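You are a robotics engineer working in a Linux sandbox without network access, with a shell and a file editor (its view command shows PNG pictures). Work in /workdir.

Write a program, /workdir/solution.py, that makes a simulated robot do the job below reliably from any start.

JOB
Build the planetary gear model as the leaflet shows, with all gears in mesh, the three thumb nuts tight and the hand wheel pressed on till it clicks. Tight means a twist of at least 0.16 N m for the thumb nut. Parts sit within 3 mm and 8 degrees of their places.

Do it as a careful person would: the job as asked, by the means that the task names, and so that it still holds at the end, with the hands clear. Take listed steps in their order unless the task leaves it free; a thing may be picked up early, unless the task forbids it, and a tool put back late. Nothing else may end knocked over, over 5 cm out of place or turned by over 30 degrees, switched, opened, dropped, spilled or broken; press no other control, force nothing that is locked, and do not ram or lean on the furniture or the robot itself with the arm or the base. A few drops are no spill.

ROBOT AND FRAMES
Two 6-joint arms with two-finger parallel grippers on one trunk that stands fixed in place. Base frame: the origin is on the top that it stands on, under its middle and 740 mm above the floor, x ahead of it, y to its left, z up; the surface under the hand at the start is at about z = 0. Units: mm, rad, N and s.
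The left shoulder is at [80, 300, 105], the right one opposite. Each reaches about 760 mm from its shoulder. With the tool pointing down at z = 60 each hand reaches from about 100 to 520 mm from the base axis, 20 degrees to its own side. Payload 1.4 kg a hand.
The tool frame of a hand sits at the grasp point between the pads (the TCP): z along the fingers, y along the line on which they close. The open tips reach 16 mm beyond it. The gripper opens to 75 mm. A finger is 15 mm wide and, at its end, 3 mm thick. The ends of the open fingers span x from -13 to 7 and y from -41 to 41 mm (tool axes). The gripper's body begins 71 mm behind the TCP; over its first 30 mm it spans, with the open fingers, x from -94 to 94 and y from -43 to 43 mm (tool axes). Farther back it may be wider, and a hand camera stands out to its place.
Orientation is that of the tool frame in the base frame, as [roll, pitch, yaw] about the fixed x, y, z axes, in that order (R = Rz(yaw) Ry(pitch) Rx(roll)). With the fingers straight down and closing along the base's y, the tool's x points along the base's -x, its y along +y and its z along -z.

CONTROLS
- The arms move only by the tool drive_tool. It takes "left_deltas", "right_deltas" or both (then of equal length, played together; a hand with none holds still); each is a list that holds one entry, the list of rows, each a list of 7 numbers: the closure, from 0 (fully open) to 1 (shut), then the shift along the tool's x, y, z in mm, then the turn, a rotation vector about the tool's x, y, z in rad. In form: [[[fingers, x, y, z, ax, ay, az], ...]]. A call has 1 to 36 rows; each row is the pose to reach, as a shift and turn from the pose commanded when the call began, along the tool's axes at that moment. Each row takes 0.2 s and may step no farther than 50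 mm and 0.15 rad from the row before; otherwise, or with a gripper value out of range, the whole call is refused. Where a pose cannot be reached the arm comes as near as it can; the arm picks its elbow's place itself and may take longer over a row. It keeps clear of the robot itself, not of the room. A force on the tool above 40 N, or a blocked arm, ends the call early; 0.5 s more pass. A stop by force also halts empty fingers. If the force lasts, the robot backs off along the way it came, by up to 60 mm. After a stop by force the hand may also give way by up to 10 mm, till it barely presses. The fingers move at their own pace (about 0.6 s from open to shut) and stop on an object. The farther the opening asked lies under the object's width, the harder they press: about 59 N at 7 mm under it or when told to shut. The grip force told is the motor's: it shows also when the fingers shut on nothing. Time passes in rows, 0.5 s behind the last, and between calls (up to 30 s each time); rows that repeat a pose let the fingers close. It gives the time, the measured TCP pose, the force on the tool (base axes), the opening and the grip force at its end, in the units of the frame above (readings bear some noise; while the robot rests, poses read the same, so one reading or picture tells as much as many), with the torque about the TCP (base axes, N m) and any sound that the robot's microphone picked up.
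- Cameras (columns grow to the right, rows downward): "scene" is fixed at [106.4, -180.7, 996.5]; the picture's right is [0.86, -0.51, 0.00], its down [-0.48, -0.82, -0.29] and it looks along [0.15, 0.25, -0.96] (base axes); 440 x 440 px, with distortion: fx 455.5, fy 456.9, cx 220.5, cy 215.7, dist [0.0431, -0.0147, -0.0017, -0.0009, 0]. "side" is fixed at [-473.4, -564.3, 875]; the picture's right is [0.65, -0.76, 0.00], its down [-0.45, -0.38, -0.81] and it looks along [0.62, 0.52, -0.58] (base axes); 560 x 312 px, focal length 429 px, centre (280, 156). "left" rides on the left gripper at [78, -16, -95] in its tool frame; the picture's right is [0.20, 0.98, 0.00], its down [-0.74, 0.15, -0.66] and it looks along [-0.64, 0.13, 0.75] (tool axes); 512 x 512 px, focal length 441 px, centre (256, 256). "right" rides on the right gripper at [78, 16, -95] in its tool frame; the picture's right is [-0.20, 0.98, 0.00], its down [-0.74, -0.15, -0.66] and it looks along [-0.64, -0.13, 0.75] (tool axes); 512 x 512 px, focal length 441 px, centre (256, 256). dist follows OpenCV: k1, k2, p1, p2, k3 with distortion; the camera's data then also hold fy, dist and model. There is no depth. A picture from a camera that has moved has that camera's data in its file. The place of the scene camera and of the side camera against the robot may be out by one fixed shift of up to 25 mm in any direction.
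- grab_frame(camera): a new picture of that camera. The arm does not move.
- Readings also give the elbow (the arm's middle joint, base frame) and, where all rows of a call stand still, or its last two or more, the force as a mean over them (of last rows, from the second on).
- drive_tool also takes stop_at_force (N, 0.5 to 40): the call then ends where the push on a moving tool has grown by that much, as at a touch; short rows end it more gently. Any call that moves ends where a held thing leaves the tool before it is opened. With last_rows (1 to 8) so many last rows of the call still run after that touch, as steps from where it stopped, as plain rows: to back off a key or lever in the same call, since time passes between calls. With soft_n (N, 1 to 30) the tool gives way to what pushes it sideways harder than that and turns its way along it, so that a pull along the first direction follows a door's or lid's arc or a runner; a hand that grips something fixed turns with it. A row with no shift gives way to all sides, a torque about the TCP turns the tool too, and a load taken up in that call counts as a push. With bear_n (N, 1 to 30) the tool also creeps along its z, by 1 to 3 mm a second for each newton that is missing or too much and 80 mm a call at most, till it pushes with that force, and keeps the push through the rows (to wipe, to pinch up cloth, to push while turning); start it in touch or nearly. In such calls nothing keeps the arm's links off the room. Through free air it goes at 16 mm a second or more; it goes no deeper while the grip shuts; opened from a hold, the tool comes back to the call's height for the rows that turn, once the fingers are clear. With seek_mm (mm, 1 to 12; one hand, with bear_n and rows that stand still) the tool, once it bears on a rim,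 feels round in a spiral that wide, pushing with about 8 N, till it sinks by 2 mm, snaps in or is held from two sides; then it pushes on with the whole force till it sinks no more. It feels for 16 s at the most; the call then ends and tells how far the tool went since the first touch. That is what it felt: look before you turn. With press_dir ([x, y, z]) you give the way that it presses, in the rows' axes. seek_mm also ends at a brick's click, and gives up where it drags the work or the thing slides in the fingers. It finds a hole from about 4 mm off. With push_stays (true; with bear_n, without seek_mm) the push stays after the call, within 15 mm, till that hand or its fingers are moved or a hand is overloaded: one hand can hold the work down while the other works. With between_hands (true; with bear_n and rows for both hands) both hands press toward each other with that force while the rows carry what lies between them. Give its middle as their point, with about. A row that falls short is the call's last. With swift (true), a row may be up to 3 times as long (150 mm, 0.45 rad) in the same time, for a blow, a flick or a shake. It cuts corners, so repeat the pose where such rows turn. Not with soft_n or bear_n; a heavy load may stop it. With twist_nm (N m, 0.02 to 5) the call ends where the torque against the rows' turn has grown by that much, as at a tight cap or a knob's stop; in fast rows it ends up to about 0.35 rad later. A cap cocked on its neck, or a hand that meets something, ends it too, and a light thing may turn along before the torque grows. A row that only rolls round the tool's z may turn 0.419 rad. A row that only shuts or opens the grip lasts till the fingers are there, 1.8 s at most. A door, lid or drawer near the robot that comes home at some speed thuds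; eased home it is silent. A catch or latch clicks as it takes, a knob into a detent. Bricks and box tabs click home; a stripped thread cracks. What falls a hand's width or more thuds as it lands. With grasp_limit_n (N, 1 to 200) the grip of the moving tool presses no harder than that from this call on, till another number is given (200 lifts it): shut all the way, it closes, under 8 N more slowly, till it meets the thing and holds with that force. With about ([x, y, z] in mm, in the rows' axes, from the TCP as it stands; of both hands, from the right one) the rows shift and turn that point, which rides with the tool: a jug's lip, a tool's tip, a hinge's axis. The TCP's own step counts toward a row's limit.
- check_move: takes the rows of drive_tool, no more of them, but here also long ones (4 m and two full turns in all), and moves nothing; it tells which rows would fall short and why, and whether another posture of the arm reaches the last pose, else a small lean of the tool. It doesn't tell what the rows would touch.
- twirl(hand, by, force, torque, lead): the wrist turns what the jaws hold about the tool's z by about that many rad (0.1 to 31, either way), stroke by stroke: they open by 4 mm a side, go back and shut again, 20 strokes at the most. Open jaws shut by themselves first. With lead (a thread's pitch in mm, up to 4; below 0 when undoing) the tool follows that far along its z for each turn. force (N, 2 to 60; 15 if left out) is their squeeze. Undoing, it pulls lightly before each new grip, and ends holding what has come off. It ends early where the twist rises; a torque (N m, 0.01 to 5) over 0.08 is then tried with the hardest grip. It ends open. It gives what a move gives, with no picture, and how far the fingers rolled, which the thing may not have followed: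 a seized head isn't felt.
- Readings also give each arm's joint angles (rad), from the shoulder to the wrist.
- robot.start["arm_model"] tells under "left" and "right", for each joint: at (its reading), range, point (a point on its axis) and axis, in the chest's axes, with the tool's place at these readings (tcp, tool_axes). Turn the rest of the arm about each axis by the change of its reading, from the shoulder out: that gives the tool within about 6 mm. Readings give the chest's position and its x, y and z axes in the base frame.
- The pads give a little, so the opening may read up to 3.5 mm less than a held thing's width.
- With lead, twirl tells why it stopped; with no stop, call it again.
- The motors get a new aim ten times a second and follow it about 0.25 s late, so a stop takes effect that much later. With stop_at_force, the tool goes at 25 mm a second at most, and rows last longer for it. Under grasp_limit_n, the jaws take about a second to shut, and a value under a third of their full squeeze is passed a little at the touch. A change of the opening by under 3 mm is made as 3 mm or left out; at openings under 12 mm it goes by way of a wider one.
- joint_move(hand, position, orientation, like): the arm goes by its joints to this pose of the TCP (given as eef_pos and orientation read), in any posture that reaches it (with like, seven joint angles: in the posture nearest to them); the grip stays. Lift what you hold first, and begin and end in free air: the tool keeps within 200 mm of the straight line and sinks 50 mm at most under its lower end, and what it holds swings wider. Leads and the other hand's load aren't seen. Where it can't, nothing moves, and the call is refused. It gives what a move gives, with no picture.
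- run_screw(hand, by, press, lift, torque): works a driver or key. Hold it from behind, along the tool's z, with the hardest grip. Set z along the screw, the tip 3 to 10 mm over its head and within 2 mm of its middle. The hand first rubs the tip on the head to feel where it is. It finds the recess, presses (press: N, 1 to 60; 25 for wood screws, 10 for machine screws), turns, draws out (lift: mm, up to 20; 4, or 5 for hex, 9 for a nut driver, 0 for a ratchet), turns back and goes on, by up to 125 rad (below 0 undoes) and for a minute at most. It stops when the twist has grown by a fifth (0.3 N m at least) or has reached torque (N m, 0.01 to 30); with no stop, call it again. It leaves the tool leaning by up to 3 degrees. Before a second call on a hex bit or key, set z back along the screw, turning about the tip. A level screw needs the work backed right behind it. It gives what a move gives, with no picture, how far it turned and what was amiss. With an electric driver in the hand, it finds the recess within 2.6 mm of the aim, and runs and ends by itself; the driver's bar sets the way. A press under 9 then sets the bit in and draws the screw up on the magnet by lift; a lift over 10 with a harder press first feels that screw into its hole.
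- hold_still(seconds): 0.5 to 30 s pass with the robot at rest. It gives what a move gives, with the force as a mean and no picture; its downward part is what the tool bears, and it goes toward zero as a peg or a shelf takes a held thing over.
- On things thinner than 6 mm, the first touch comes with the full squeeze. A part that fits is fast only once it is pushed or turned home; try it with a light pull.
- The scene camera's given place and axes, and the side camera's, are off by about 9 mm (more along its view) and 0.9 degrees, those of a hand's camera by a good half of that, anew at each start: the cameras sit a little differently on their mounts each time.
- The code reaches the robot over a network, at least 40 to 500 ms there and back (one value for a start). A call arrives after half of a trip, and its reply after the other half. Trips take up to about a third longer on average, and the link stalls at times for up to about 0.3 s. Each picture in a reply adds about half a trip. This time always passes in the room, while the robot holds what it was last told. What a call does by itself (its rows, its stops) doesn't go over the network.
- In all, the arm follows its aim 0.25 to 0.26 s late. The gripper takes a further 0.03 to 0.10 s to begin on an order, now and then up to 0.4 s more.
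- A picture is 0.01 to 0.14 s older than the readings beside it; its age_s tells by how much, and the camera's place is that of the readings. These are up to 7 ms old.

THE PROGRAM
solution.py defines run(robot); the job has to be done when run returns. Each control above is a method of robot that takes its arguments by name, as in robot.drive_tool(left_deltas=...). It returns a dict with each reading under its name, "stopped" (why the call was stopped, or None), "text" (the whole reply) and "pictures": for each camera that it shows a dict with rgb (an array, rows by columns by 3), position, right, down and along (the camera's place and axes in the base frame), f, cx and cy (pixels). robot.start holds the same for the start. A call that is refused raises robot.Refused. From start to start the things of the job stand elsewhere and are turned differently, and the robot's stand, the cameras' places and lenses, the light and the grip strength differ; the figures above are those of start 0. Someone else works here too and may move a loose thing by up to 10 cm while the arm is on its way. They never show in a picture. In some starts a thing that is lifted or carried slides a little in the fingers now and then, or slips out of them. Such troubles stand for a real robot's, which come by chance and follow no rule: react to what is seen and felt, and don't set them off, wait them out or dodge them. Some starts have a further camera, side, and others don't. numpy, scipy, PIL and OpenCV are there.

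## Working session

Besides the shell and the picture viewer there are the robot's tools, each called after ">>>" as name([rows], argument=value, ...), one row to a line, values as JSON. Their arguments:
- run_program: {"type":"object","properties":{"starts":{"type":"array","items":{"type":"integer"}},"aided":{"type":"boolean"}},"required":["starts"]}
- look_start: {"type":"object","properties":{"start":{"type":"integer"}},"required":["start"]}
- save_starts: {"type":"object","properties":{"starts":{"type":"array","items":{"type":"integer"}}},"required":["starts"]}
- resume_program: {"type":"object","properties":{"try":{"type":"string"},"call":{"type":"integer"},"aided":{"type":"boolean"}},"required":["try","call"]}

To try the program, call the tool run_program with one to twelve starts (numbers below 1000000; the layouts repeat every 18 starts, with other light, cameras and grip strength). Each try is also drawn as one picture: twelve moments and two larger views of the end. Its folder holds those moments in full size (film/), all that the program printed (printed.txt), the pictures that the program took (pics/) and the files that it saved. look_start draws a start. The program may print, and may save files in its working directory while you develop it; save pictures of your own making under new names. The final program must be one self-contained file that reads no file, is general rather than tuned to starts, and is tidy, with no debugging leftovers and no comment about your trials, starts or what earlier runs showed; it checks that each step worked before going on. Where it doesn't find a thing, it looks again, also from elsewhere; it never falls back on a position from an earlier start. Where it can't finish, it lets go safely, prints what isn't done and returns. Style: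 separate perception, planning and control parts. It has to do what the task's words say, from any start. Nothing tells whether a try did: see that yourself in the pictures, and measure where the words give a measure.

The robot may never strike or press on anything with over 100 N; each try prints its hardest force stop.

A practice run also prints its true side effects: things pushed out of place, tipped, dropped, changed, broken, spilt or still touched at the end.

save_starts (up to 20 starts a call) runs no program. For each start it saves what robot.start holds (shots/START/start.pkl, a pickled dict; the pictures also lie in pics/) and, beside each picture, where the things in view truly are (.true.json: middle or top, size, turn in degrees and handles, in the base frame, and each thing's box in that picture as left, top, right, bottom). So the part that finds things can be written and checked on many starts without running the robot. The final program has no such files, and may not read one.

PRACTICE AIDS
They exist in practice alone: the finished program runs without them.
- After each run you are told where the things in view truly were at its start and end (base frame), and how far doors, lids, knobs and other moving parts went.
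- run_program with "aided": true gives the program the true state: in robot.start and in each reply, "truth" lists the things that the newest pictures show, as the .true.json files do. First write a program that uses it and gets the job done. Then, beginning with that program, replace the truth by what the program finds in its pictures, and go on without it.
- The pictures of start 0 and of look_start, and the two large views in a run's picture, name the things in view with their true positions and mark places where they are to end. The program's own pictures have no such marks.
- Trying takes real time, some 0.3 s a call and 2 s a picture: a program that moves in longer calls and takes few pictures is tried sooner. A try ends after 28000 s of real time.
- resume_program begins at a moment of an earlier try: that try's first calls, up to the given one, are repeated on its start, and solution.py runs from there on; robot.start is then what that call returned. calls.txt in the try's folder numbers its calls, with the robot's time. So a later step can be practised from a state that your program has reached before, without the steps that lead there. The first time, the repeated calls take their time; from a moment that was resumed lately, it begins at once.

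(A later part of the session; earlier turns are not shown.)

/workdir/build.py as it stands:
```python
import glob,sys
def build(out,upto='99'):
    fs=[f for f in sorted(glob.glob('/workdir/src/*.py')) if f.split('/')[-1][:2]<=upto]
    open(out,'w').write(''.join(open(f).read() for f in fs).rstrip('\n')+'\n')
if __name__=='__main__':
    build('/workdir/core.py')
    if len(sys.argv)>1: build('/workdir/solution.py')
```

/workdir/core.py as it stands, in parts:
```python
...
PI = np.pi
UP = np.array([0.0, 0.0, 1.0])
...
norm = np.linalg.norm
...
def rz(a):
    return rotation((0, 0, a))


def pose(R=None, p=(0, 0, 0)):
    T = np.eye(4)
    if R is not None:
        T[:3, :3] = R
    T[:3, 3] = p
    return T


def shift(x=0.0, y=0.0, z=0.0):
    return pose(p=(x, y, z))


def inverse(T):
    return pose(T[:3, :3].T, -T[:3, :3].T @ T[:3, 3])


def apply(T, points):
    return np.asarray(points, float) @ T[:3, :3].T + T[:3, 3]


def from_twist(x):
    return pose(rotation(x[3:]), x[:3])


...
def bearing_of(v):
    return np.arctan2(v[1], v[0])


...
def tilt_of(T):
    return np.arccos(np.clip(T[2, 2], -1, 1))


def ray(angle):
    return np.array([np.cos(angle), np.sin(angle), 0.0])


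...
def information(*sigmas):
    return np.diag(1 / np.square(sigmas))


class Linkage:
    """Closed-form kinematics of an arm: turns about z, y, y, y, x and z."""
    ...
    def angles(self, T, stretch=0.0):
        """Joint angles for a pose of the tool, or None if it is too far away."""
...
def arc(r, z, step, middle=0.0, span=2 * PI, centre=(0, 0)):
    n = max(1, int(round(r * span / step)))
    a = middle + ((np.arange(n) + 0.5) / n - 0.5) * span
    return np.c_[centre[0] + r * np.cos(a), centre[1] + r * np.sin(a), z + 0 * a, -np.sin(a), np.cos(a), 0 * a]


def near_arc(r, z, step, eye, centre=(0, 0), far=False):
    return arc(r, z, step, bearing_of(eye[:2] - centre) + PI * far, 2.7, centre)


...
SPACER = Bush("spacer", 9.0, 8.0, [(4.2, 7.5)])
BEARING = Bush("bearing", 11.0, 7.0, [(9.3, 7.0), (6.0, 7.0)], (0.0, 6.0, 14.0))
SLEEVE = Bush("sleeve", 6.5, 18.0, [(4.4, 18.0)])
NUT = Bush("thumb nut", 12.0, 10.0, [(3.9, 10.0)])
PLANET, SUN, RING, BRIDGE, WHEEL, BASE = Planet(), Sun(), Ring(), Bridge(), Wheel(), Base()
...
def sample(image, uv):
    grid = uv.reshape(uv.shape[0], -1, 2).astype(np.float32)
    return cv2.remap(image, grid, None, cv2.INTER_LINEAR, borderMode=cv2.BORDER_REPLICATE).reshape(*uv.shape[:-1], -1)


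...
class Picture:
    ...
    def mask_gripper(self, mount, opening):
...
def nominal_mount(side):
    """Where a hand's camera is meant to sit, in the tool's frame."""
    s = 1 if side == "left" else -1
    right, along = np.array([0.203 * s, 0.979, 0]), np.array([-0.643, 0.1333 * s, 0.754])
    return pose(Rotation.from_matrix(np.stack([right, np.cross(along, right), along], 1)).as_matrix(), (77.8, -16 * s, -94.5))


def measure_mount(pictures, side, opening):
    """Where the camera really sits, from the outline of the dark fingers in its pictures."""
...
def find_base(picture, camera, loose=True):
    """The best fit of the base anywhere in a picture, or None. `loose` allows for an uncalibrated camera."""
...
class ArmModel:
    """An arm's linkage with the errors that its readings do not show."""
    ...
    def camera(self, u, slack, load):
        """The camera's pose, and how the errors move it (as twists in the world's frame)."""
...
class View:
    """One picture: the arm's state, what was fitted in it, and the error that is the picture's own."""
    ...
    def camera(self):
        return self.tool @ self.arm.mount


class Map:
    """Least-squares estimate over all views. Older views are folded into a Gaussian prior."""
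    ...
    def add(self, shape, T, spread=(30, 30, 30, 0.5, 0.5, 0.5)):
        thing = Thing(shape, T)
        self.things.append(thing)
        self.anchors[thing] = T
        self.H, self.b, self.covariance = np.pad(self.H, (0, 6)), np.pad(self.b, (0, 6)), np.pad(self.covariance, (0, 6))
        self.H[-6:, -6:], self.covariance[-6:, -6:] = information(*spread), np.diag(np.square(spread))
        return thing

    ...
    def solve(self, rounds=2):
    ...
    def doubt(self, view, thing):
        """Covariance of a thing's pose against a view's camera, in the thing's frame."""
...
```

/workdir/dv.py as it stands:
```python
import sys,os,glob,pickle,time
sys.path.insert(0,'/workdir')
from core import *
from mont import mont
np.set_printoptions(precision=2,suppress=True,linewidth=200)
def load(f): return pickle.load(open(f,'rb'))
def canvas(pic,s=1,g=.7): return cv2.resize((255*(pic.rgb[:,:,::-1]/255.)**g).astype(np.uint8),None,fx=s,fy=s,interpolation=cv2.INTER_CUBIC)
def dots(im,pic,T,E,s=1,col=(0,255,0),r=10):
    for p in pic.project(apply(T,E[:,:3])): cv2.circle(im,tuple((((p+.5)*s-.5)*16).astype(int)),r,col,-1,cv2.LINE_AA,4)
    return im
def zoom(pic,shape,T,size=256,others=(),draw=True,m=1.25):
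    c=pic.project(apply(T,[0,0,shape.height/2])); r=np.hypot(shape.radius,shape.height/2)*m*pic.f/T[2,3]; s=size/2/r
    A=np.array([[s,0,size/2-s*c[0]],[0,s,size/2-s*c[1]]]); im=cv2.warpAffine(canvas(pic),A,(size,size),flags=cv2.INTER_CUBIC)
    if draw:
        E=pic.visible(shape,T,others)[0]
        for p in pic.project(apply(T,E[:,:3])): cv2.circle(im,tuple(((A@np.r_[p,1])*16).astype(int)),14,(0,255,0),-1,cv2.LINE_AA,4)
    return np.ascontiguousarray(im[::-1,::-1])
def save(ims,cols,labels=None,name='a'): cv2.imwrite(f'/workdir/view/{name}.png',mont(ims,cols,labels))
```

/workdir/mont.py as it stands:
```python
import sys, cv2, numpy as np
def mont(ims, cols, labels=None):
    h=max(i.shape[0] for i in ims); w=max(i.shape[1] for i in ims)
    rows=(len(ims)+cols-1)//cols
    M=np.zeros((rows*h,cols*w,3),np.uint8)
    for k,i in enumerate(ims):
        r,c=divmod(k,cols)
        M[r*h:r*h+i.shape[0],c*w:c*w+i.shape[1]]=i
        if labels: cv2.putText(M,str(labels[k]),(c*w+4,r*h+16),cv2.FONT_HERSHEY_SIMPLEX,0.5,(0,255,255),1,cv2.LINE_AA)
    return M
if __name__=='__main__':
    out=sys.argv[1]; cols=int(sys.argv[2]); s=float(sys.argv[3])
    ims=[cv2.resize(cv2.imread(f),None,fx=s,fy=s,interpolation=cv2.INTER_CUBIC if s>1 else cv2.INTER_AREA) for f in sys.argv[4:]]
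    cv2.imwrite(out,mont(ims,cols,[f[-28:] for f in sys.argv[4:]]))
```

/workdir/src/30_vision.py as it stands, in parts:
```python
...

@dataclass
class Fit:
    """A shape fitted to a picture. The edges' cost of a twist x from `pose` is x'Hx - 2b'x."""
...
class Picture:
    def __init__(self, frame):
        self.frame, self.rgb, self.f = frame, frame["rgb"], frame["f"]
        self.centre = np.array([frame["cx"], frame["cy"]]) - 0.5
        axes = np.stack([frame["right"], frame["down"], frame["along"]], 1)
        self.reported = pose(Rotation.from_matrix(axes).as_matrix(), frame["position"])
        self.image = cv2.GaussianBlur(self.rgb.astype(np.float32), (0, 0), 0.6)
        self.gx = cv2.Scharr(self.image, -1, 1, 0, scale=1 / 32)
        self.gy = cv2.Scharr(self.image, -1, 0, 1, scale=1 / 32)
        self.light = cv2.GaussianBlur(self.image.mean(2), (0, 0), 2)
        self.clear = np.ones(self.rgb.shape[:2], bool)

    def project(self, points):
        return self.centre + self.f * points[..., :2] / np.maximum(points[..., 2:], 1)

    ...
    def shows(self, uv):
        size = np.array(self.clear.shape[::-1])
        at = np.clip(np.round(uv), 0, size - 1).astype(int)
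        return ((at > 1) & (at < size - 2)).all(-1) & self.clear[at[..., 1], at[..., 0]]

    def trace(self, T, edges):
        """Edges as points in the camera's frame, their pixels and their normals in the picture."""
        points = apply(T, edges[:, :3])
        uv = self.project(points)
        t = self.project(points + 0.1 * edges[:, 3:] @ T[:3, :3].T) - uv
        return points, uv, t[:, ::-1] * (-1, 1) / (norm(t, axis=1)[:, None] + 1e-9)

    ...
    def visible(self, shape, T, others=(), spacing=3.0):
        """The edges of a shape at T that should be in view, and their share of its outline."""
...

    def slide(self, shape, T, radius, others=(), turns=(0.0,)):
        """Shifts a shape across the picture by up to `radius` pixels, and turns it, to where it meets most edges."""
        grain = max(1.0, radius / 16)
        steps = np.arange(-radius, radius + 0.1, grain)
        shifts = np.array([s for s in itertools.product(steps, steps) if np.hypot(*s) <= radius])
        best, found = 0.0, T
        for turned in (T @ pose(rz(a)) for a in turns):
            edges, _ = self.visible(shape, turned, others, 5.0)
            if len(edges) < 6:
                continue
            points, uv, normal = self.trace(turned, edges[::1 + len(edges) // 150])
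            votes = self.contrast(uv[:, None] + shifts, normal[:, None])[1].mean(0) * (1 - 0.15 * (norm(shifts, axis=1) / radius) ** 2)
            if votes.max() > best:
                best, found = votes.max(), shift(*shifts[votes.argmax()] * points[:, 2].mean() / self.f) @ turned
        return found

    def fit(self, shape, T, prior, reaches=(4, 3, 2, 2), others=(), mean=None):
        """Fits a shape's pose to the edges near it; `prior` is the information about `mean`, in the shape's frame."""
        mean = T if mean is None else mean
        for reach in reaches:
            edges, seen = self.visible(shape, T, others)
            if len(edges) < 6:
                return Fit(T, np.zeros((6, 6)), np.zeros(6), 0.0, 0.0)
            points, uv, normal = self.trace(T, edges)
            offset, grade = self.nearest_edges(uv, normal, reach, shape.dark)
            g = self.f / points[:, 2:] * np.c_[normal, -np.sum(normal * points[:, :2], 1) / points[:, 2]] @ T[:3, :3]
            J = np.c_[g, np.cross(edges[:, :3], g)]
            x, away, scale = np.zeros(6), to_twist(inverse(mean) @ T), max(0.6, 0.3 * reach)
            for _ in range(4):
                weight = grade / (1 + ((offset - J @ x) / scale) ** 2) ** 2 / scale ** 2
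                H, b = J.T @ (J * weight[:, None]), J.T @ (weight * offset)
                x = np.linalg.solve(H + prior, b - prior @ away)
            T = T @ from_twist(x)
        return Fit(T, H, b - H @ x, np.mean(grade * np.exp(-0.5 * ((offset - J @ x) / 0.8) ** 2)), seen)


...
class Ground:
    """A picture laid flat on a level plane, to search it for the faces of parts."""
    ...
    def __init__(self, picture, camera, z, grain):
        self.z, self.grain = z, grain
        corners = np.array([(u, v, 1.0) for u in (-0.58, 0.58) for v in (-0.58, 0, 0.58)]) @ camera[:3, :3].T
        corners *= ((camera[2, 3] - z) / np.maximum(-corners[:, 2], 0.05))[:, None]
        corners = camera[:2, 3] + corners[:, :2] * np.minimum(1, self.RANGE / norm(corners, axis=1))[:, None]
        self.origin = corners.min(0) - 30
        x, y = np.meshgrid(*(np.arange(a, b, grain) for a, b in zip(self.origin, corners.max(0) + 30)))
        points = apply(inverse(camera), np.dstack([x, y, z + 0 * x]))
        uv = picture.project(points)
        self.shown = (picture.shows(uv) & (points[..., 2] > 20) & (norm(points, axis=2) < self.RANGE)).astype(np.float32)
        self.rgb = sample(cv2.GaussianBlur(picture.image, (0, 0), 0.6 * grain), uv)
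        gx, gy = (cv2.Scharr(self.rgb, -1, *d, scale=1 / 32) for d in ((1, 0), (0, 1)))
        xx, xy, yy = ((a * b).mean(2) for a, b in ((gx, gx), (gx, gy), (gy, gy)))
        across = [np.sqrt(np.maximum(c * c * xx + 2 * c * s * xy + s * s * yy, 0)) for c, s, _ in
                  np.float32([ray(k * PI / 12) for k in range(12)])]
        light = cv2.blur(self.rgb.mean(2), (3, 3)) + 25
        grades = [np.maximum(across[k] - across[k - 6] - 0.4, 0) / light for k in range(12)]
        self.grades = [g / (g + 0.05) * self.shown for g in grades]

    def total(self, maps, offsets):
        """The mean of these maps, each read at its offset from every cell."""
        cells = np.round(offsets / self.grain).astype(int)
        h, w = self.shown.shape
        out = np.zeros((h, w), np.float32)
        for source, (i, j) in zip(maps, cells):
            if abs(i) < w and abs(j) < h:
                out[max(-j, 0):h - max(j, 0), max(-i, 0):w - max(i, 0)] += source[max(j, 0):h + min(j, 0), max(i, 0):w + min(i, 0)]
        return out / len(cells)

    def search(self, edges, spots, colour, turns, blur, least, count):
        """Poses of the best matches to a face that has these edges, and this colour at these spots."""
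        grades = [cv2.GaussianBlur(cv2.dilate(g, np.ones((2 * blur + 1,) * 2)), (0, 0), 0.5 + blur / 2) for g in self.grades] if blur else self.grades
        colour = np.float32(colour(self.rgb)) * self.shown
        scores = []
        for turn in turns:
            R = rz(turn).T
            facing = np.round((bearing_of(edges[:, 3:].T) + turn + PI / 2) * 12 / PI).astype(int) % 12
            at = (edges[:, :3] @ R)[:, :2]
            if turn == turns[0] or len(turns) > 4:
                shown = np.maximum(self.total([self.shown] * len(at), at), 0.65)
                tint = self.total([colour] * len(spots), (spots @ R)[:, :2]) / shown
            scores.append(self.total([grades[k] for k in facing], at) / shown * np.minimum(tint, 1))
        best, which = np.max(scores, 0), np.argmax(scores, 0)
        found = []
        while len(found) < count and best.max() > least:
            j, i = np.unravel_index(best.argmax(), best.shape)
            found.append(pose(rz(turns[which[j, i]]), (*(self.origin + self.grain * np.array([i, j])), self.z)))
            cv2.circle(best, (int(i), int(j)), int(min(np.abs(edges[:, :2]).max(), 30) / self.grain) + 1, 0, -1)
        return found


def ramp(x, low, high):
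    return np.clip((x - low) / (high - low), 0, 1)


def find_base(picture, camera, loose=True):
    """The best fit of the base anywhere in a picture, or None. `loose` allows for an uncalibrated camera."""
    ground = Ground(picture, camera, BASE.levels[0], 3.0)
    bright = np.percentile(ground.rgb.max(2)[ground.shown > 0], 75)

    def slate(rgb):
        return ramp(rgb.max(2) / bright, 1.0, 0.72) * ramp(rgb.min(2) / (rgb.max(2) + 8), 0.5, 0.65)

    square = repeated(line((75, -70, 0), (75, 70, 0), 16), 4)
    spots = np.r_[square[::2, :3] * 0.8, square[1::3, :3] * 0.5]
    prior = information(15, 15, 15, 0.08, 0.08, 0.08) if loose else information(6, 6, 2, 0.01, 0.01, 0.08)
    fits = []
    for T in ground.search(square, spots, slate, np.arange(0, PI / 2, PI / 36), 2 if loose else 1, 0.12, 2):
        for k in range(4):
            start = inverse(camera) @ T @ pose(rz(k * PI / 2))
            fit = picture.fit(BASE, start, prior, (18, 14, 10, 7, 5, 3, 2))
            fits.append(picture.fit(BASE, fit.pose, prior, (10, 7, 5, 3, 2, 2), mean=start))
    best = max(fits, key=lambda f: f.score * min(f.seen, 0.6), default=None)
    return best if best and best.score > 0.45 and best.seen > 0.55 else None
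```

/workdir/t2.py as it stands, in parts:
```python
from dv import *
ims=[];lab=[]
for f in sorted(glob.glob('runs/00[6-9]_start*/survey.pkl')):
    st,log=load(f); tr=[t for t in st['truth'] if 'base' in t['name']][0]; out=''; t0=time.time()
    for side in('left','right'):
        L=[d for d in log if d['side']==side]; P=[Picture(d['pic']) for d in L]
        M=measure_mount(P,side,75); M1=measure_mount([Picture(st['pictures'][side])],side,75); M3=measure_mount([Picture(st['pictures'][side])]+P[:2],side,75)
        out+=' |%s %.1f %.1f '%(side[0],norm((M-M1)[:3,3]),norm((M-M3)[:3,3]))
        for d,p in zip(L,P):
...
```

View /workdir/view/a.png

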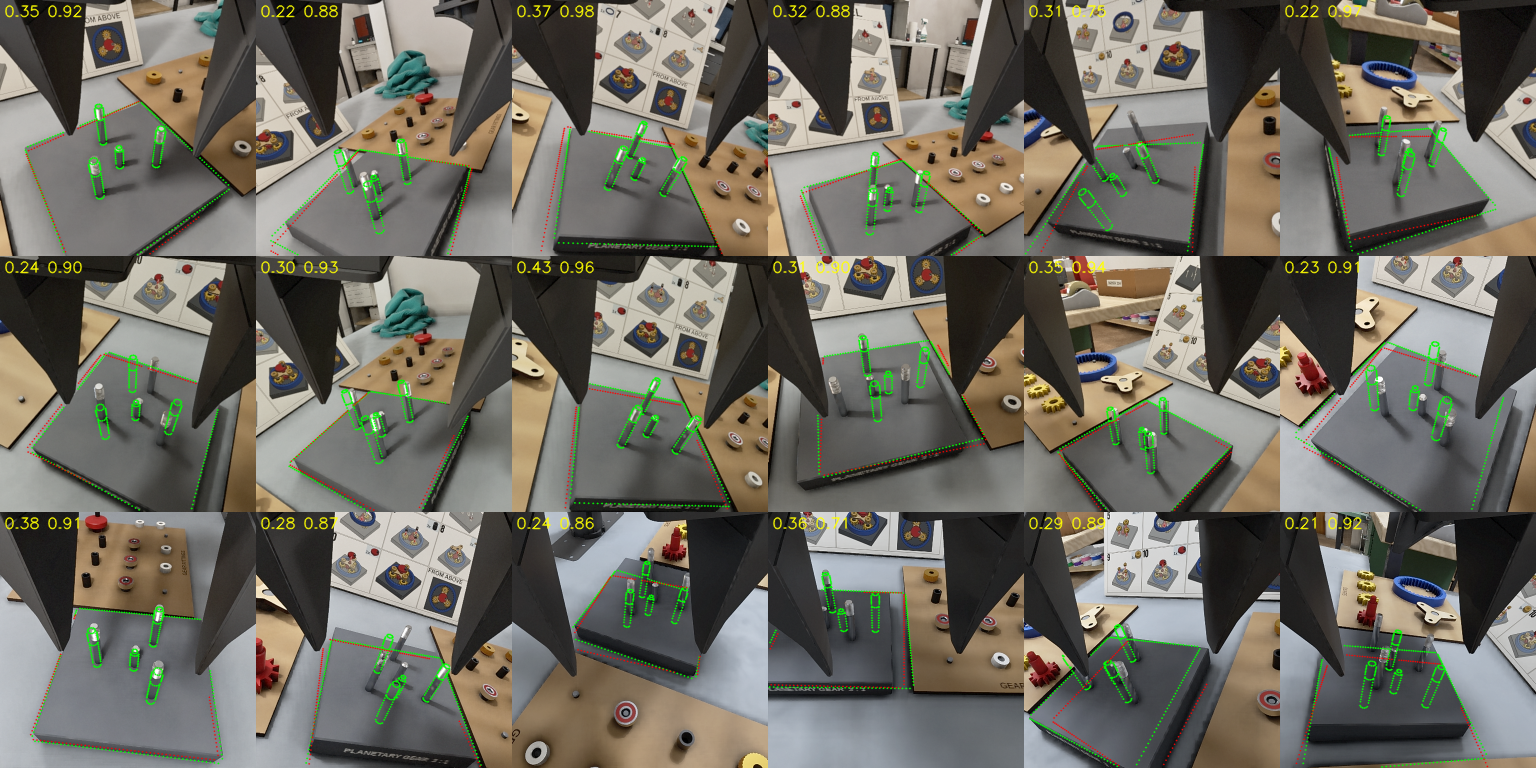

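```bash
cd /workdir
python3 - <<'E'
p='src/30_vision.py'; s=open(p).read()
a=s.index('    def slide('); b=s.index('    def fit(')
s=s[:a]+'''    def sensitivity(self, T, edges, points, normal):
        """How far each edge moves along its normal, in pixels, for a twist of the shape."""
        g = self.f / points[:, 2:] * np.c_[normal, -np.sum(normal * points[:, :2], 1) / points[:, 2]] @ T[:3, :3]
        return np.c_[g, np.cross(edges[:, :3], g)]

    def edge_maps(self, blur):
        if blur not in self.maps:
            self.maps[blur] = smeared(self.edge_maps(0), blur) if blur else oriented_edges(self.image) * self.clear
        return self.maps[blur]

    def search(self, shape, T, covariance, others=(), count=400):
        """The pose near T at which a shape meets most edges, found by a shrinking random search."""
        edges = self.visible(shape, T, others)[0]
        if len(edges) < 6:
            return T
        edges = edges[np.linspace(0, len(edges) - 1, min(len(edges), 140)).astype(int)]
        points, _, normal = self.trace(T, edges)
        J = self.sensitivity(T, edges, points, normal)
        stiffness, prior = J.T @ J / len(J), np.linalg.inv(covariance)
        spread = np.sqrt(np.trace(stiffness @ covariance))
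        facing = np.round(bearing_of(normal.T) * 12 / PI).astype(int) % 12
        random = np.random.default_rng(0)
        x = random.standard_normal((3 * count, 6)) @ np.linalg.cholesky(covariance).T
        for blur in [b for b in (6, 6, 4, 4) if b < 0.6 * spread] + [2, 2, 1, 1]:
            turned = np.einsum("kij,nj->kni", Rotation.from_rotvec(x[:, 3:]).as_matrix(), edges[:, :3], optimize=True)
            at = np.clip(np.round(self.project(apply(T, turned + x[:, None, :3]))), 0, self.clear.shape[0] - 1).astype(int)
            score = self.edge_maps(blur)[facing, at[..., 1], at[..., 0]].mean(1) - 0.003 * np.sum(x @ prior * x, 1)
            best = x[np.argsort(-score)[:count // 16]]
            stride = np.linalg.cholesky(np.linalg.inv(stiffness / (0.4 * blur) ** 2 + 4 * prior))
            x = np.r_[best, np.repeat(best, 16, 0) + random.standard_normal((16 * len(best), 6)) @ stride.T]
        return T @ from_twist(best[0])

'''+s[b:]
s=s.replace('''            g = self.f / points[:, 2:] * np.c_[normal, -np.sum(normal * points[:, :2], 1) / points[:, 2]] @ T[:3, :3]
            J = np.c_[g, np.cross(edges[:, :3], g)]
''','''            J = self.sensitivity(T, edges, points, normal)
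''')
s=s.replace('''        self.clear = np.ones(self.rgb.shape[:2], bool)
''','''        self.clear = np.ones(self.rgb.shape[:2], bool)
        self.maps = {}
''')
s=s.replace('''@dataclass
class Fit:''','''def oriented_edges(image):
    """Twelve maps of how plain an edge is, from 0 to 1; the normal of map k points at k * 15 degrees."""
    gx, gy = (cv2.Scharr(image, -1, *d, scale=1 / 32) for d in ((1, 0), (0, 1)))
    xx, xy, yy = (cv2.transform(a * b, np.full((1, 3), 1 / 3)) for a, b in ((gx, gx), (gx, gy), (gy, gy)))
    across = np.array([np.sqrt(np.maximum(c * c * xx + 2 * c * s * xy + s * s * yy, 0))
                       for c, s, _ in np.float32([ray(k * PI / 12) for k in range(12)])])
    grade = np.maximum(across - np.roll(across, 6, 0) - 0.5, 0) / (cv2.blur(image.mean(2), (3, 3)) + 25)
    return grade / (grade + 0.05)


def smeared(maps, blur):
    reach = cv2.getStructuringElement(cv2.MORPH_ELLIPSE, (2 * (blur // 2) + 1,) * 2)
    return np.array([cv2.GaussianBlur(cv2.dilate(m, reach), (0, 0), 0.6 * blur) for m in maps])


@dataclass
class Fit:''')
a=s.index('        gx, gy = (cv2.Scharr(self.rgb'); b=s.index('    def total(')
s=s[:a]+'        self.grades = oriented_edges(self.rgb) * self.shown\n\n'+s[b:]
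s=s.replace("[cv2.GaussianBlur(cv2.dilate(g, np.ones((2 * blur + 1,) * 2)), (0, 0), 0.5 + blur / 2) for g in self.grades] if blur else self.grades","smeared(self.grades, blur)")
a=s.index('    prior = information(15, 15, 15, 0.08')
s=s[:a]+'''    prior = information(12, 12, 12, 0.05, 0.05, 0.06) if loose else information(8, 8, 2, 0.01, 0.01, 0.06)
    fits = []
    for T in ground.search(square, spots, slate, np.arange(0, PI / 2, PI / 36), 3 if loose else 2, 0.1, 2):
        for k in range(4):
            start = inverse(camera) @ T @ pose(rz(k * PI / 2))
            fits.append(picture.fit(BASE, picture.search(BASE, start, np.linalg.inv(prior)), prior, (5, 4, 3, 2, 2)))
    best = max(fits, key=lambda f: f.score * min(f.seen, 0.6), default=None)
    return best if best and best.score > 0.45 and best.seen > 0.55 else None

'''
open(p,'w').write(s)
E
python3 build.py; python3 t2.py
```

```text
006_start18  |l 0.0 0.1 55556555.5......... |r 0.2 0.0 ..55o665........ 16
006_start30  |l 0.1 0.1 6.656555........... |r 0.2 0.1 ..55o566........ 17
007_start19  |l 0.3 0.1 .55565555.......6.. |r 0.1 0.1 .55665655.......6.. 18
007_start20  |l 0.1 0.1 .55565666.......5.. |r 0.3 0.1 .65555555.......... 15
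007_start21  |l 0.3 0.1 .66666665.......5.. |r 0.0 0.0 .66666666.......6.. 17
007_start22  |l 0.1 0.1 .66666666.......5.. |r 0.1 0.1 .55555555.......6.. 17
007_start23  |l 0.2 0.0 .55665665.......5.. |r 0.2 0.1 .55556555.......7.. 15
007_start24  |l 0.2 0.1 .55566555.......5.. |r 0.1 0.0 .65665655.......6.. 16
007_start25  |l 0.1 0.0 66666666........6.. |r 0.2 0.0 ..556666........ 17
007_start26  |l 0.0 0.1 .56666655.....5. |r 0.1 0.0 .66666666.......6.. 15
```

```bash
cd /workdir; cat >> dv.py <<'E'
KIND={'gear spacer':SPACER,'planet bearing':BEARING,'pillar sleeve':SLEEVE,'planet gear':PLANET,'sun gear':SUN,'ring gear':RING,'gear bridge':BRIDGE}
def track(m,v,thing,others=(),least=.5):
    T=inverse(v.camera)@thing.pose
    if v.picture.visible(thing.shape,T,others)[1]<least or T[2,3]>420: return None
    cov=m.doubt(v,thing)*4
    if not thing.shape.period: cov[5,:]=cov[:,5]=0; cov[5,5]=1e-8
    f=v.picture.fit(thing.shape,v.picture.search(thing.shape,T,cov,others),np.linalg.inv(cov),(3,2,2),others,T)
    return f
def calibrate(f):
    st,log=load(f); arms={}; views=[]
    for side in('left','right'):
        L=[d for d in log if d['side']==side]; P=[Picture(d['pic']) for d in L]
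        a=arms[side]=ArmModel(Linkage(st['arm_model'][side],np.array(st['chest position'])),side,measure_mount(P,side,75))
        for d,p in zip(L,P):
            p.mask_gripper(a.mount,75); views.append(View(a,a.linkage.angles(p.reported@inverse(nominal_mount(side))),d['slack'],p))
    m=Map(arms.values()); base=None; n={'left':0,'right':0}
    for v in views:
        if n[v.arm.side]==0: fit=find_base(v.picture,v.camera)
        else: fit=track(m,v,base)
        v.picture.maps={}
        if fit is None or fit.score<.45: continue
        if base is None: base=m.add(BASE,v.camera@fit.pose)
        n[v.arm.side]+=1; v.fits[base]=fit; m.views.append(v); m.solve(3)
    m.views=views
    truth={}
    for T in [st['truth']]+[d['truth'] for d in log]:
        for t in T or []: truth[t['name'],tuple(t['centre'])]=t
    return st,m,base,list(truth.values())
E
cat > t4.py <<'E'
from dv import *
for f in sorted(glob.glob('runs/00[6-9]_start*/survey.pkl')):
    t0=time.time(); st,m,base,truth=calibrate(f); tb=[t for t in truth if 'base' in t['name']][0]
    W=base.pose@inverse(pose(rz(np.radians(tb['yaw']+90)),[*tb['centre'][:2],25])); out=''
    parts=[]
    for t in truth:
        s=KIND.get(t['name'])
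        if s and t['tilt']<2:
            c=np.array(t['centre'])-s.height/2*UP; yaw=np.radians(t['yaw'])
            if s is BRIDGE:
                c=c+np.array([9.,0,0]); yaw+=PI/2
            parts.append(m.add(s,W@pose(rz(yaw),c),(5,5,1,.01,.01,.2))); parts[-1].seed=parts[-1].pose
    for rnd in range(2):
      for v in m.views:
        for p in parts:
            fit=track(m,v,p,[(BASE,inverse(v.camera)@base.pose)],.7)
            if fit and fit.score>.3: v.fits[p]=fit
            else: v.fits.pop(p,None)
        v.picture.maps={}
        if rnd==0: m.solve(1)
      m.solve(2)
    print(f[5:16],'%.0f s'%(time.time()-t0),'jit',np.std([v.jitter for v in m.views if v.fits],0)*[1,1,1,57,57,57],' '.join('%s%d:%.2f'%(p.shape.name[:2],len(L),np.mean(L)) for p in parts for L in [[v.fits[p].score for v in m.views if p in v.fits]] if L))
    out=[(v.picture.frame,v.picture.clear,v.camera,v.arm.side,[(t.shape.name,t.pose,f) for t,f in v.fits.items()]) for v in m.views]
    pickle.dump((out,[(t.shape.name,t.pose) for t in m.things],W,truth),open(f.replace('survey','fitted'),'wb'))
E
python3 t4.py
```

```text
006_start18 9 s jit [0.2  0.3  0.18 0.06 0.05 0.07] sp11:0.72 sp9:0.72 sp9:0.72 sp2:0.78 be12:0.63 sl11:0.65 be8:0.66 pl3:0.64 sl11:0.65 be8:0.66 pl6:0.64 sl4:0.65 ri1:0.66
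006_start30 10 s jit [0.27 0.26 0.26 0.07 0.06 0.07] sp11:0.60 sp6:0.77 sp3:0.76 be11:0.72 be11:0.72 pl2:0.75 sl9:0.70 be7:0.72 pl5:0.74 sl9:0.70 su2:0.67 ri1:0.74 br6:0.75 sl4:0.73
007_start19 11 s jit [0.29 0.28 0.21 0.05 0.04 0.07] sp7:0.69 sp5:0.70 sp4:0.73 sp2:0.74 be9:0.60 pl2:0.70 sl10:0.64 be7:0.54 pl3:0.70 sl7:0.65 be4:0.59 pl6:0.64 sl4:0.67 su3:0.56 ri3:0.67
007_start20 9 s jit [0.34 0.34 0.42 0.07 0.06 0.08] sp7:0.70 sp4:0.71 sp4:0.72 sp2:0.72 be11:0.67 pl2:0.78 sl4:0.61 be5:0.61 pl3:0.78 sl4:0.67 be3:0.65 pl5:0.69 sl5:0.64 su2:0.59 ri2:0.67 br7:0.73
007_start21 10 s jit [0.22 0.27 0.16 0.05 0.05 0.06] sp10:0.76 sp6:0.75 sp3:0.81 sp4:0.82 be9:0.68 pl2:0.75 be5:0.67 pl4:0.74 sl5:0.71 be5:0.65 pl6:0.72 sl5:0.72 su3:0.63 ri3:0.70 br5:0.76 sl7:0.74
007_start22 11 s jit [0.23 0.28 0.18 0.05 0.05 0.08] sp5:0.67 sp4:0.70 sp5:0.70 sp3:0.69 be8:0.67 pl3:0.79 sl9:0.71 be5:0.56 pl3:0.80 sl6:0.68 be5:0.58 pl6:0.70 sl5:0.65 su3:0.58 ri3:0.74
007_start23 9 s jit [0.37 0.44 0.31 0.08 0.06 0.08] sp9:0.67 sp7:0.69 sp5:0.68 sp3:0.70 be10:0.63 pl3:0.72 sl11:0.65 be8:0.58 pl2:0.68 sl7:0.63 be5:0.54 pl5:0.63 sl7:0.60 su1:0.53 ri3:0.68
007_start24 9 s jit [0.21 0.32 0.17 0.05 0.05 0.09] sp7:0.71 sp6:0.53 sp5:0.74 sp2:0.76 be8:0.66 pl2:0.74 sl6:0.68 be4:0.52 pl3:0.72 sl5:0.68 be4:0.61 pl7:0.67 sl5:0.66 su1:0.50 ri3:0.70
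007_start25 9 s jit [0.23 0.24 0.18 0.04 0.05 0.07] sp4:0.81 sp8:0.78 sp4:0.75 sp3:0.80 be12:0.75 pl2:0.80 sl14:0.73 be9:0.70 pl3:0.79 sl8:0.72 be5:0.65 pl3:0.80 sl7:0.72 su6:0.65 ri2:0.73
007_start26 8 s jit [0.23 0.25 0.17 0.05 0.05 0.08] sp5:0.76 sp6:0.77 sp3:0.80 sp2:0.79 be5:0.63 pl3:0.75 sl8:0.68 be5:0.57 pl3:0.75 sl6:0.69 be3:0.66 pl4:0.73 sl6:0.69 su3:0.59 ri3:0.73
```

```bash
cd /workdir; cat > t5.py <<'E'
from dv import *
SH={s.name:s for s in (SPACER,BEARING,SLEEVE,NUT,PLANET,SUN,RING,BRIDGE,WHEEL,BASE)}
ring={'spacer':(6.8,8),'bearing':(7.7,7),'sleeve':(5.5,18),'planet gear':(11,12),'sun gear':(11,12),'ring gear':(62,20),'bridge':(13,6),'thumb nut':(8,10),'hand wheel':(10,12)}
S={}; ims=[];lab=[]
for f in sorted(glob.glob('runs/00[6-9]_start*/fitted.pkl')):
    views,things,W,truth=load(f)
    sl=[t['centre'] for t in truth if t['name']=='planet bearing']; sl.sort(key=lambda c:-c[1]); e=(np.array(sl[0])-sl[2])/120; ex=np.array([e[1],-e[0],0])
    extra=[('thumb nut',W@shift(*(np.array(c)*[1,1,0]+116*ex+[0,0,8]))) for c in sl]+[('hand wheel',W@shift(*(np.array(sl[2])*[1,1,0]+102*ex-65*e+[0,0,10])))]
    for fr,clear,C,side,fits in views:
        p=Picture(fr); p.clear=clear
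        for n,T in extra:
            T=inverse(C)@T
            if T[2,3]<330 and p.visible(SH[n],T)[1]>.9:
                cov=np.diag([5,5,2,.01,.01,1e-4])**2; fit=p.fit(SH[n],p.search(SH[n],T,cov),np.linalg.inv(cov))
                if fit.score>.35: fits.append((n,C@fit.pose,fit))
                if T[2,3]<260 and fit.score>.35: ims.append(zoom(p,SH[n],fit.pose,160)); lab.append('%.2f z%.1f'%(fit.score,(C@fit.pose)[2,3]))
        for n,_,fit in fits:
            if n=='base': continue
            r,z=ring[n]
            c=np.median(sample(p.image,p.project(apply(fit.pose,arc(r,z,2)[:,:3]))[None])[0],0); S.setdefault(n,[]).append(c)
            c=np.median(sample(p.image,p.project(apply(fit.pose,near_arc(SH[n].radius,SH[n].height/2,2,inverse(fit.pose)[:3,3])[:,:3]))[None])[0],0)
            if n in('spacer','sleeve','thumb nut'): S.setdefault(n+' side',[]).append(c)
            if n in ('spacer','thumb nut','bridge','sleeve'):
                c=np.median(sample(p.image,p.project(apply(fit.pose,arc(SH[n].radius+12,0,2)[:,:3]))[None])[0],0); S.setdefault('board' if c[2]<.75*c[0] else 'table',[]).append(c)
for n,c in S.items():
    c=np.array(c); q=[1,10,50,90,99]
    print('%-14s'%n,len(c),'max',np.percentile(c.max(1),q).round(),'G/R',np.percentile(c[:,1]/(c[:,0]+1),q),'B/R',np.percentile(c[:,2]/(c[:,0]+1),q))
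save(ims[::2][:60],10,lab[::2][:60])
E
python3 t5.py
```

```text
spacer         205 max [ 96. 138. 208. 243. 254.] G/R [0.26 0.91 0.96 1.   1.01] B/R [0.24 0.8  0.93 0.99 1.03]
spacer side    205 max [ 38.  49.  65. 127. 165.] G/R [0.7  0.74 0.83 0.93 1.  ] B/R [0.4  0.52 0.67 0.86 1.  ]
board          441 max [ 69. 105. 132. 161. 182.] G/R [0.65 0.68 0.73 0.79 0.88] B/R [0.33 0.39 0.47 0.56 0.67]
bearing        211 max [ 56.  74. 110. 139. 152.] G/R [0.12 0.22 0.3  0.57 0.74] B/R [0.1  0.18 0.26 0.56 0.76]
sleeve         209 max [ 14.  26.  46.  72. 121.] G/R [0.59 0.65 0.76 0.9  1.  ] B/R [0.26 0.39 0.56 0.88 1.05]
sleeve side    209 max [ 6.  8. 12. 19. 31.] G/R [0.36 0.41 0.49 0.6  0.95] B/R [0.11 0.17 0.26 0.37 1.03]
ring gear      24 max [117. 148. 188. 205. 220.] G/R [1.38 1.47 1.67 1.78 1.87] B/R [2.39 2.59 3.33 3.72 4.02]
planet gear    101 max [159. 182. 221. 249. 255.] G/R [0.76 0.81 0.88 0.92 0.99] B/R [0.15 0.2  0.3  0.55 0.71]
thumb nut      34 max [103. 108. 145. 182. 240.] G/R [0.61 0.65 0.69 0.75 0.92] B/R [0.13 0.16 0.21 0.27 0.48]
thumb nut side 34 max [ 60.  68.  84. 104. 114.] G/R [0.42 0.43 0.45 0.49 0.51] B/R [0.04 0.05 0.06 0.06 0.07]
bridge         18 max [151. 169. 206. 234. 252.] G/R [0.79 0.81 0.89 0.93 0.96] B/R [0.54 0.55 0.73 0.77 0.82]
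table          25 max [ 73. 100. 110. 137. 160.] G/R [0.9  0.92 0.98 1.04 1.04] B/R [0.84 0.86 0.97 1.1  1.1 ]
sun gear       24 max [ 69.  82. 122. 150. 166.] G/R [0.09 0.12 0.2  0.47 0.64] B/R [0.07 0.1  0.18 0.44 0.67]
hand wheel     14 max [ 93. 123. 136. 171. 180.] G/R [0.14 0.15 0.17 0.21 0.22] B/R [0.11 0.12 0.16 0.2  0.21]
```

View /workdir/view/a.png

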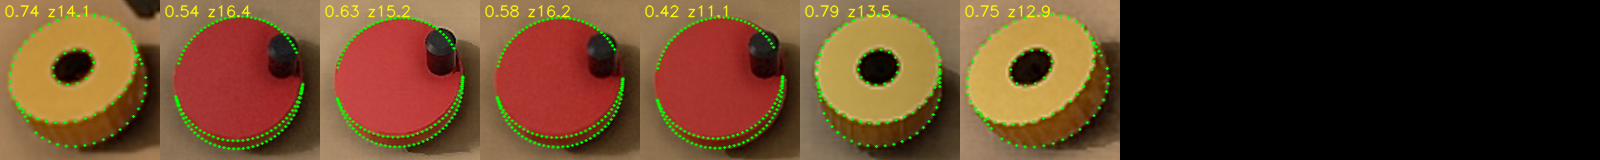

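```bash
cd /workdir
cat >> src/30_vision.py <<'E'

def red(rgb):
    return ramp(rgb[..., 1] / (rgb[..., 0] + 1), 0.66, 0.45) * ramp(rgb[..., 0], 20, 40)


def yellow(rgb):
    return ramp((rgb[..., 1] - rgb[..., 2]) / (rgb[..., 0] + 10), 0.27, 0.42)


def white(rgb):
    return ramp(rgb[..., 2] / (rgb[..., 0] + 1), 0.55, 0.72) * ramp(rgb.min(-1), 50, 90)


def black(rgb):
    return ramp(rgb.max(-1), 85, 45)


def blue(rgb):
    return ramp(rgb[..., 2] / (rgb[..., 0] + 10), 1.25, 1.7)


def brass(rgb):
    return np.maximum(yellow(rgb), ramp(rgb[..., 0], 130, 200) * ramp(rgb[..., 2] / (rgb[..., 0] + 1), 1.02, 0.92))


def any_colour(rgb):
    return np.ones(rgb.shape[:-1])


# For each part: its colour, the circle on its face that has it, and the height at which to look for that face.
LOOKS = {SPACER: (white, 6.8, 12), BEARING: (red, 7.7, 20), SLEEVE: (black, 3.0, 20), NUT: (brass, 8.0, 20),
         PLANET: (yellow, 11.0, 12), SUN: (red, 12.0, 12), WHEEL: (red, 14.0, 27), RING: (blue, 62.0, 27),
         BRIDGE: (any_colour, 13.0, 27)}


def face_height(shape):
    return shape.face or shape.height


def colour_match(picture, shape, T):
    """How well the face of a shape at T (in the camera's frame) has its colour, from 0 to 1."""
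    colour, radius, _ = LOOKS[shape]
    uv = picture.project(apply(T, arc(radius, face_height(shape), radius / 4)[:, :3]))
    uv = uv[picture.shows(uv)]
    return float(colour(sample(picture.image, uv[None])).mean()) if len(uv) else 0.0


def fit_part(picture, shape, T, covariance, others=()):
    covariance = np.array(covariance)
    if not shape.period:
        covariance[5] = covariance[:, 5] = 0
        covariance[5, 5] = 1e-8
    start = picture.search(shape, T, covariance, others)
    return picture.fit(shape, start, np.linalg.inv(covariance), (3, 2, 2), others, T)


def detect(picture, camera, shapes, wanted, others=()):
    """Finds parts of these shapes at the places for which `wanted` holds. Gives (shape, fit), the best first."""
    grounds, found = {}, []
    for shape in shapes:
        colour, radius, z = LOOKS[shape]
        grain = 2.0 if shape.radius > 21 else 1.25
        if (z, grain) not in grounds:
            grounds[z, grain] = Ground(picture, camera, z, grain)
        edges = shape.edges(1000 * UP, 1.0)
        edges = edges[edges[:, 2] > face_height(shape) - 1.5]
        edges = edges[edges[:, 2] < face_height(shape) + 0.1]
        edges = edges[np.linspace(0, len(edges) - 1, 48).astype(int)]
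        turns = np.arange(0, shape.period, PI / 24) if shape.period else [0.0]
        for T in grounds[z, grain].search(edges, arc(radius, 0, radius / 2)[:, :3], colour, turns, 2, 0.2, 6):
            T = T @ shift(z=-face_height(shape))
            if not wanted(shape, T[:3, 3]):
                continue
            sight = (T[:3, 3] - camera[:3, 3]) @ T[:3, :3] / (camera[2, 3] - z)
            fits = []
            for tilt in (0.015, 0.2):
                covariance = np.diag([1.5, 1.5, 1.0, tilt, tilt, 0.1]) ** 2
                covariance[:3, :3] += 25 * np.outer(sight, sight)
                fits.append(fit_part(picture, shape, inverse(camera) @ T, covariance, others))
                if fits[-1].score > 0.62:
                    break
            fit = fits[-1] if fits[-1].score > fits[0].score + 0.08 else fits[0]
            if fit.score > 0.42 and fit.seen > 0.6 and colour_match(picture, shape, fit.pose) > 0.5:
                found.append((shape, fit))
    return sorted(found, key=lambda item: -item[1].score)

E
python3 build.py
cat > t6.py <<'E'
from dv import *
SH={s.name:s for s in (SPACER,BEARING,SLEEVE,NUT,PLANET,SUN,RING,BRIDGE,WHEEL,BASE)}
D=[]
for f in sorted(glob.glob('runs/00[6-9]_start*/fitted.pkl')):
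    views,things,W,truth=load(f); t0=time.time()
    for i,(fr,clear,C,side,fits) in enumerate(views):
        p=Picture(fr); p.clear=clear
        for s,fit in detect(p,C,LOOKS,lambda s,x: x[0]<560,[(BASE,inverse(C)@things[0][1])]):
            X=inverse(W)@C@fit.pose; c=apply(X,s.height/2*UP)
            near=[t for t in truth if KIND.get(t['name']) is s and norm(c[:2]-t['centre'][:2])<(25 if s is BRIDGE else 10)]
            D.append(dict(f=f,i=i,n=s.name,fit=fit,X=X,ok=bool(near),col=colour_match(p,s,fit.pose),im=zoom(p,s,fit.pose,100,draw=False,m=1.5)))
    print(f[5:16],'%.1f s/pic'%((time.time()-t0)/len(views)),end='; ')
pickle.dump(D,open('det.pkl','wb')); print()
for n in SH:
    for ok in (1,0):
        L=[d['fit'].score for d in D if d['n']==n and d['ok']==ok]
        if L: print(n,ok,len(L),np.percentile(L,[0,10,50,90,100]))
E
python3 t6.py
```

```text
006_start18 1.0 s/pic; 006_start30 1.1 s/pic; 007_start19 1.0 s/pic; 007_start20 0.9 s/pic; 007_start21 1.0 s/pic; 007_start22 0.9 s/pic; 007_start23 0.9 s/pic; 007_start24 0.9 s/pic; 007_start25 1.0 s/pic; 007_start26 0.8 s/pic; 
spacer 1 206 [0.59 0.68 0.73 0.8  0.85]
spacer 0 210 [0.42 0.44 0.5  0.7  0.8 ]
bearing 1 172 [0.44 0.51 0.66 0.79 0.9 ]
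bearing 0 40 [0.43 0.45 0.57 0.78 0.82]
sleeve 1 170 [0.43 0.6  0.72 0.78 0.84]
sleeve 0 159 [0.42 0.44 0.59 0.69 0.81]
thumb nut 0 378 [0.42 0.43 0.53 0.71 0.81]
planet gear 1 96 [0.45 0.57 0.74 0.79 0.83]
planet gear 0 23 [0.43 0.45 0.53 0.67 0.7 ]
sun gear 1 27 [0.5  0.51 0.6  0.68 0.69]
sun gear 0 4 [0.42 0.45 0.54 0.56 0.56]
ring gear 1 30 [0.62 0.66 0.7  0.74 0.77]
ring gear 0 1 [0.66 0.66 0.66 0.66 0.66]
bridge 1 23 [0.68 0.7  0.76 0.83 0.84]
bridge 0 69 [0.42 0.54 0.7  0.8  0.86]
hand wheel 0 34 [0.47 0.55 0.61 0.68 0.74]
```

```bash
cd /workdir; cat > t7.py <<'E'
from dv import *
D=load('det.pkl'); ims=[];lab=[]
for n,k in (('spacer',32),('bearing',16),('sleeve',32),('thumb nut',48),('planet gear',16),('bridge',16)):
    L=[d for d in D if d['n']==n and not d['ok']]
    L=[d for d in L if not any(e['f']==d['f'] and e['i']==d['i'] and e['fit'].score>d['fit'].score and norm(e['X'][:2,3]-d['X'][:2,3])<14 for e in D)]
    L.sort(key=lambda d:-d['fit'].score); print(n,len(L))
    if n in('bridge',): L=L[-k:]
    if n=='thumb nut': L=L[len(L)//3:]
    for j in np.linspace(0,len(L)-1,k).astype(int): ims.append(L[j]['im']); lab.append('%s%.2f %.0f'%(n[:2],L[j]['fit'].score,L[j]['X'][2,3]))
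save(ims,16,lab)
E
python3 t7.py
```

```text
spacer 181
bearing 30
sleeve 100
thumb nut 343
planet gear 21
bridge 69
```

View /workdir/view/a.png

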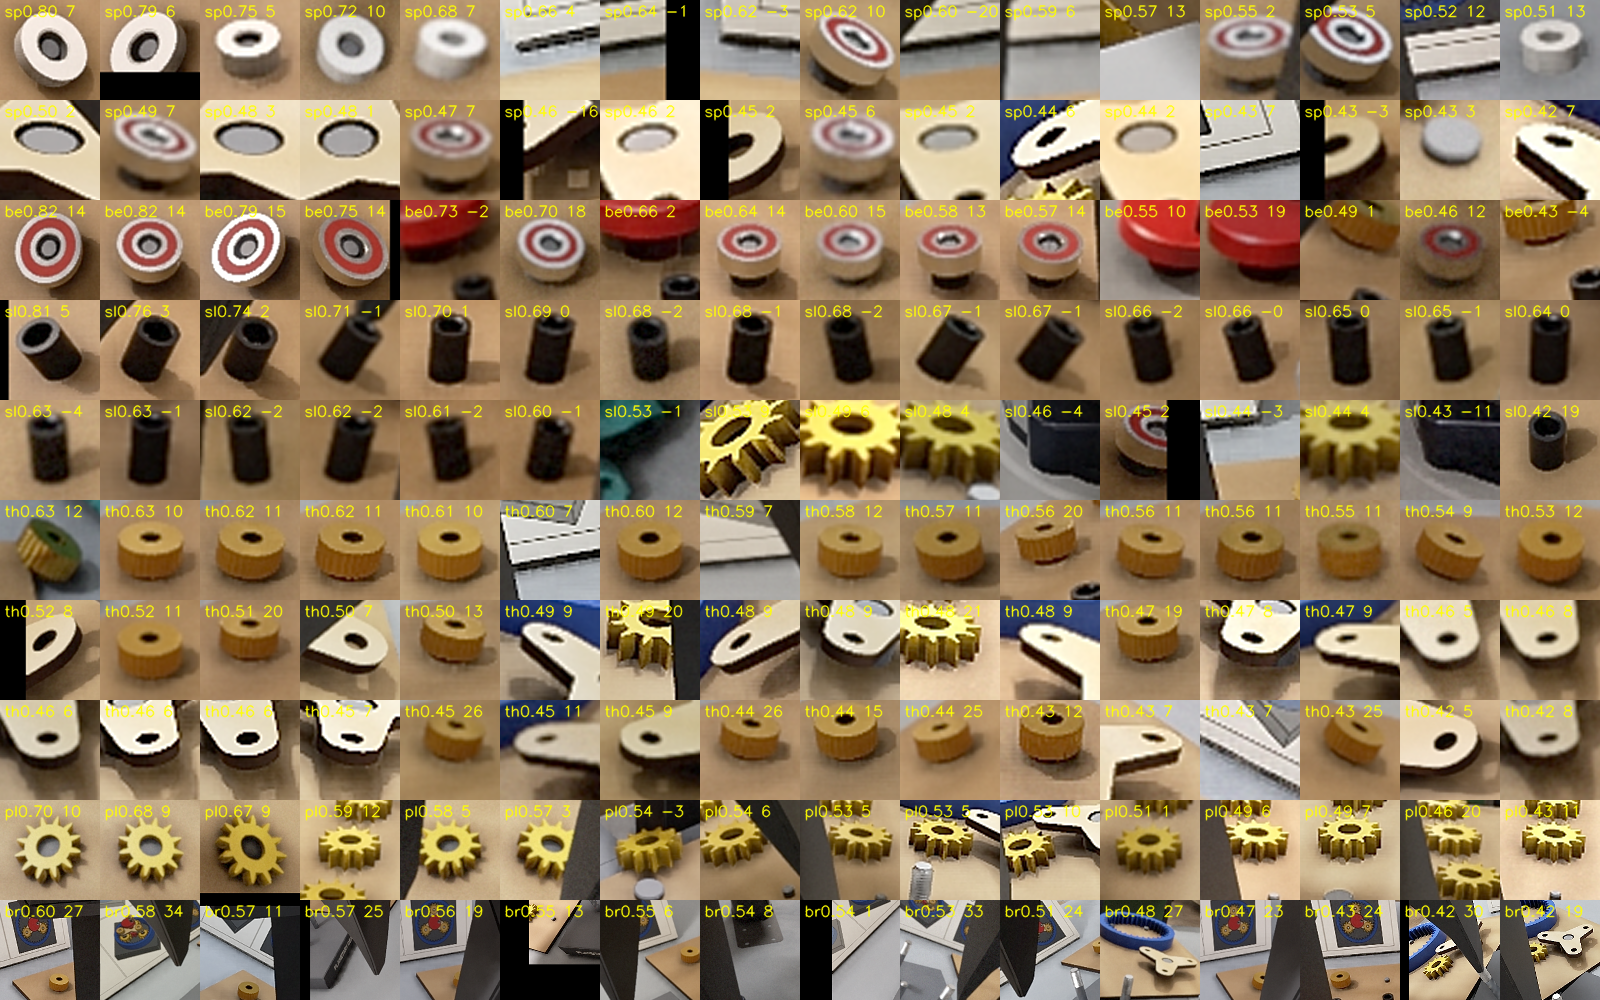

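```bash
cd /workdir; cat > t8.py <<'E'
from dv import *
D=load('det.pkl'); ims=[];lab=[]; cache={}
for n,s in (('thumb nut',NUT),('hand wheel',WHEEL)):
    L=[d for d in D if d['n']==n and d['fit'].score>(.55 if s is NUT else .45) and d['X'][2,3]>3]
    el=lambda d: inverse(d['fit'].pose)[2,3]/norm(d['fit'].pose[:3,3])
    L=[d for d in L if el(d)>.25 and tilt_of(d['X'])<.7]
    L.sort(key=lambda d: el(d)+d['fit'].pose[2,3]/1500)
    for d in L[:12]:
        v=load(d['f'])[0][d['i']]; ims.append(zoom(Picture(v[0]),s,d['fit'].pose,256,draw=False,m=1.5)); lab.append('%s %.2f el%.0f z%.1f t%.0f'%(d['f'][14:16],d['fit'].score,np.degrees(np.arcsin(el(d))),d['X'][2,3],np.degrees(tilt_of(d['X']))))
save(ims,6,lab)
E
python3 t8.py
```

```text
(no output)
```

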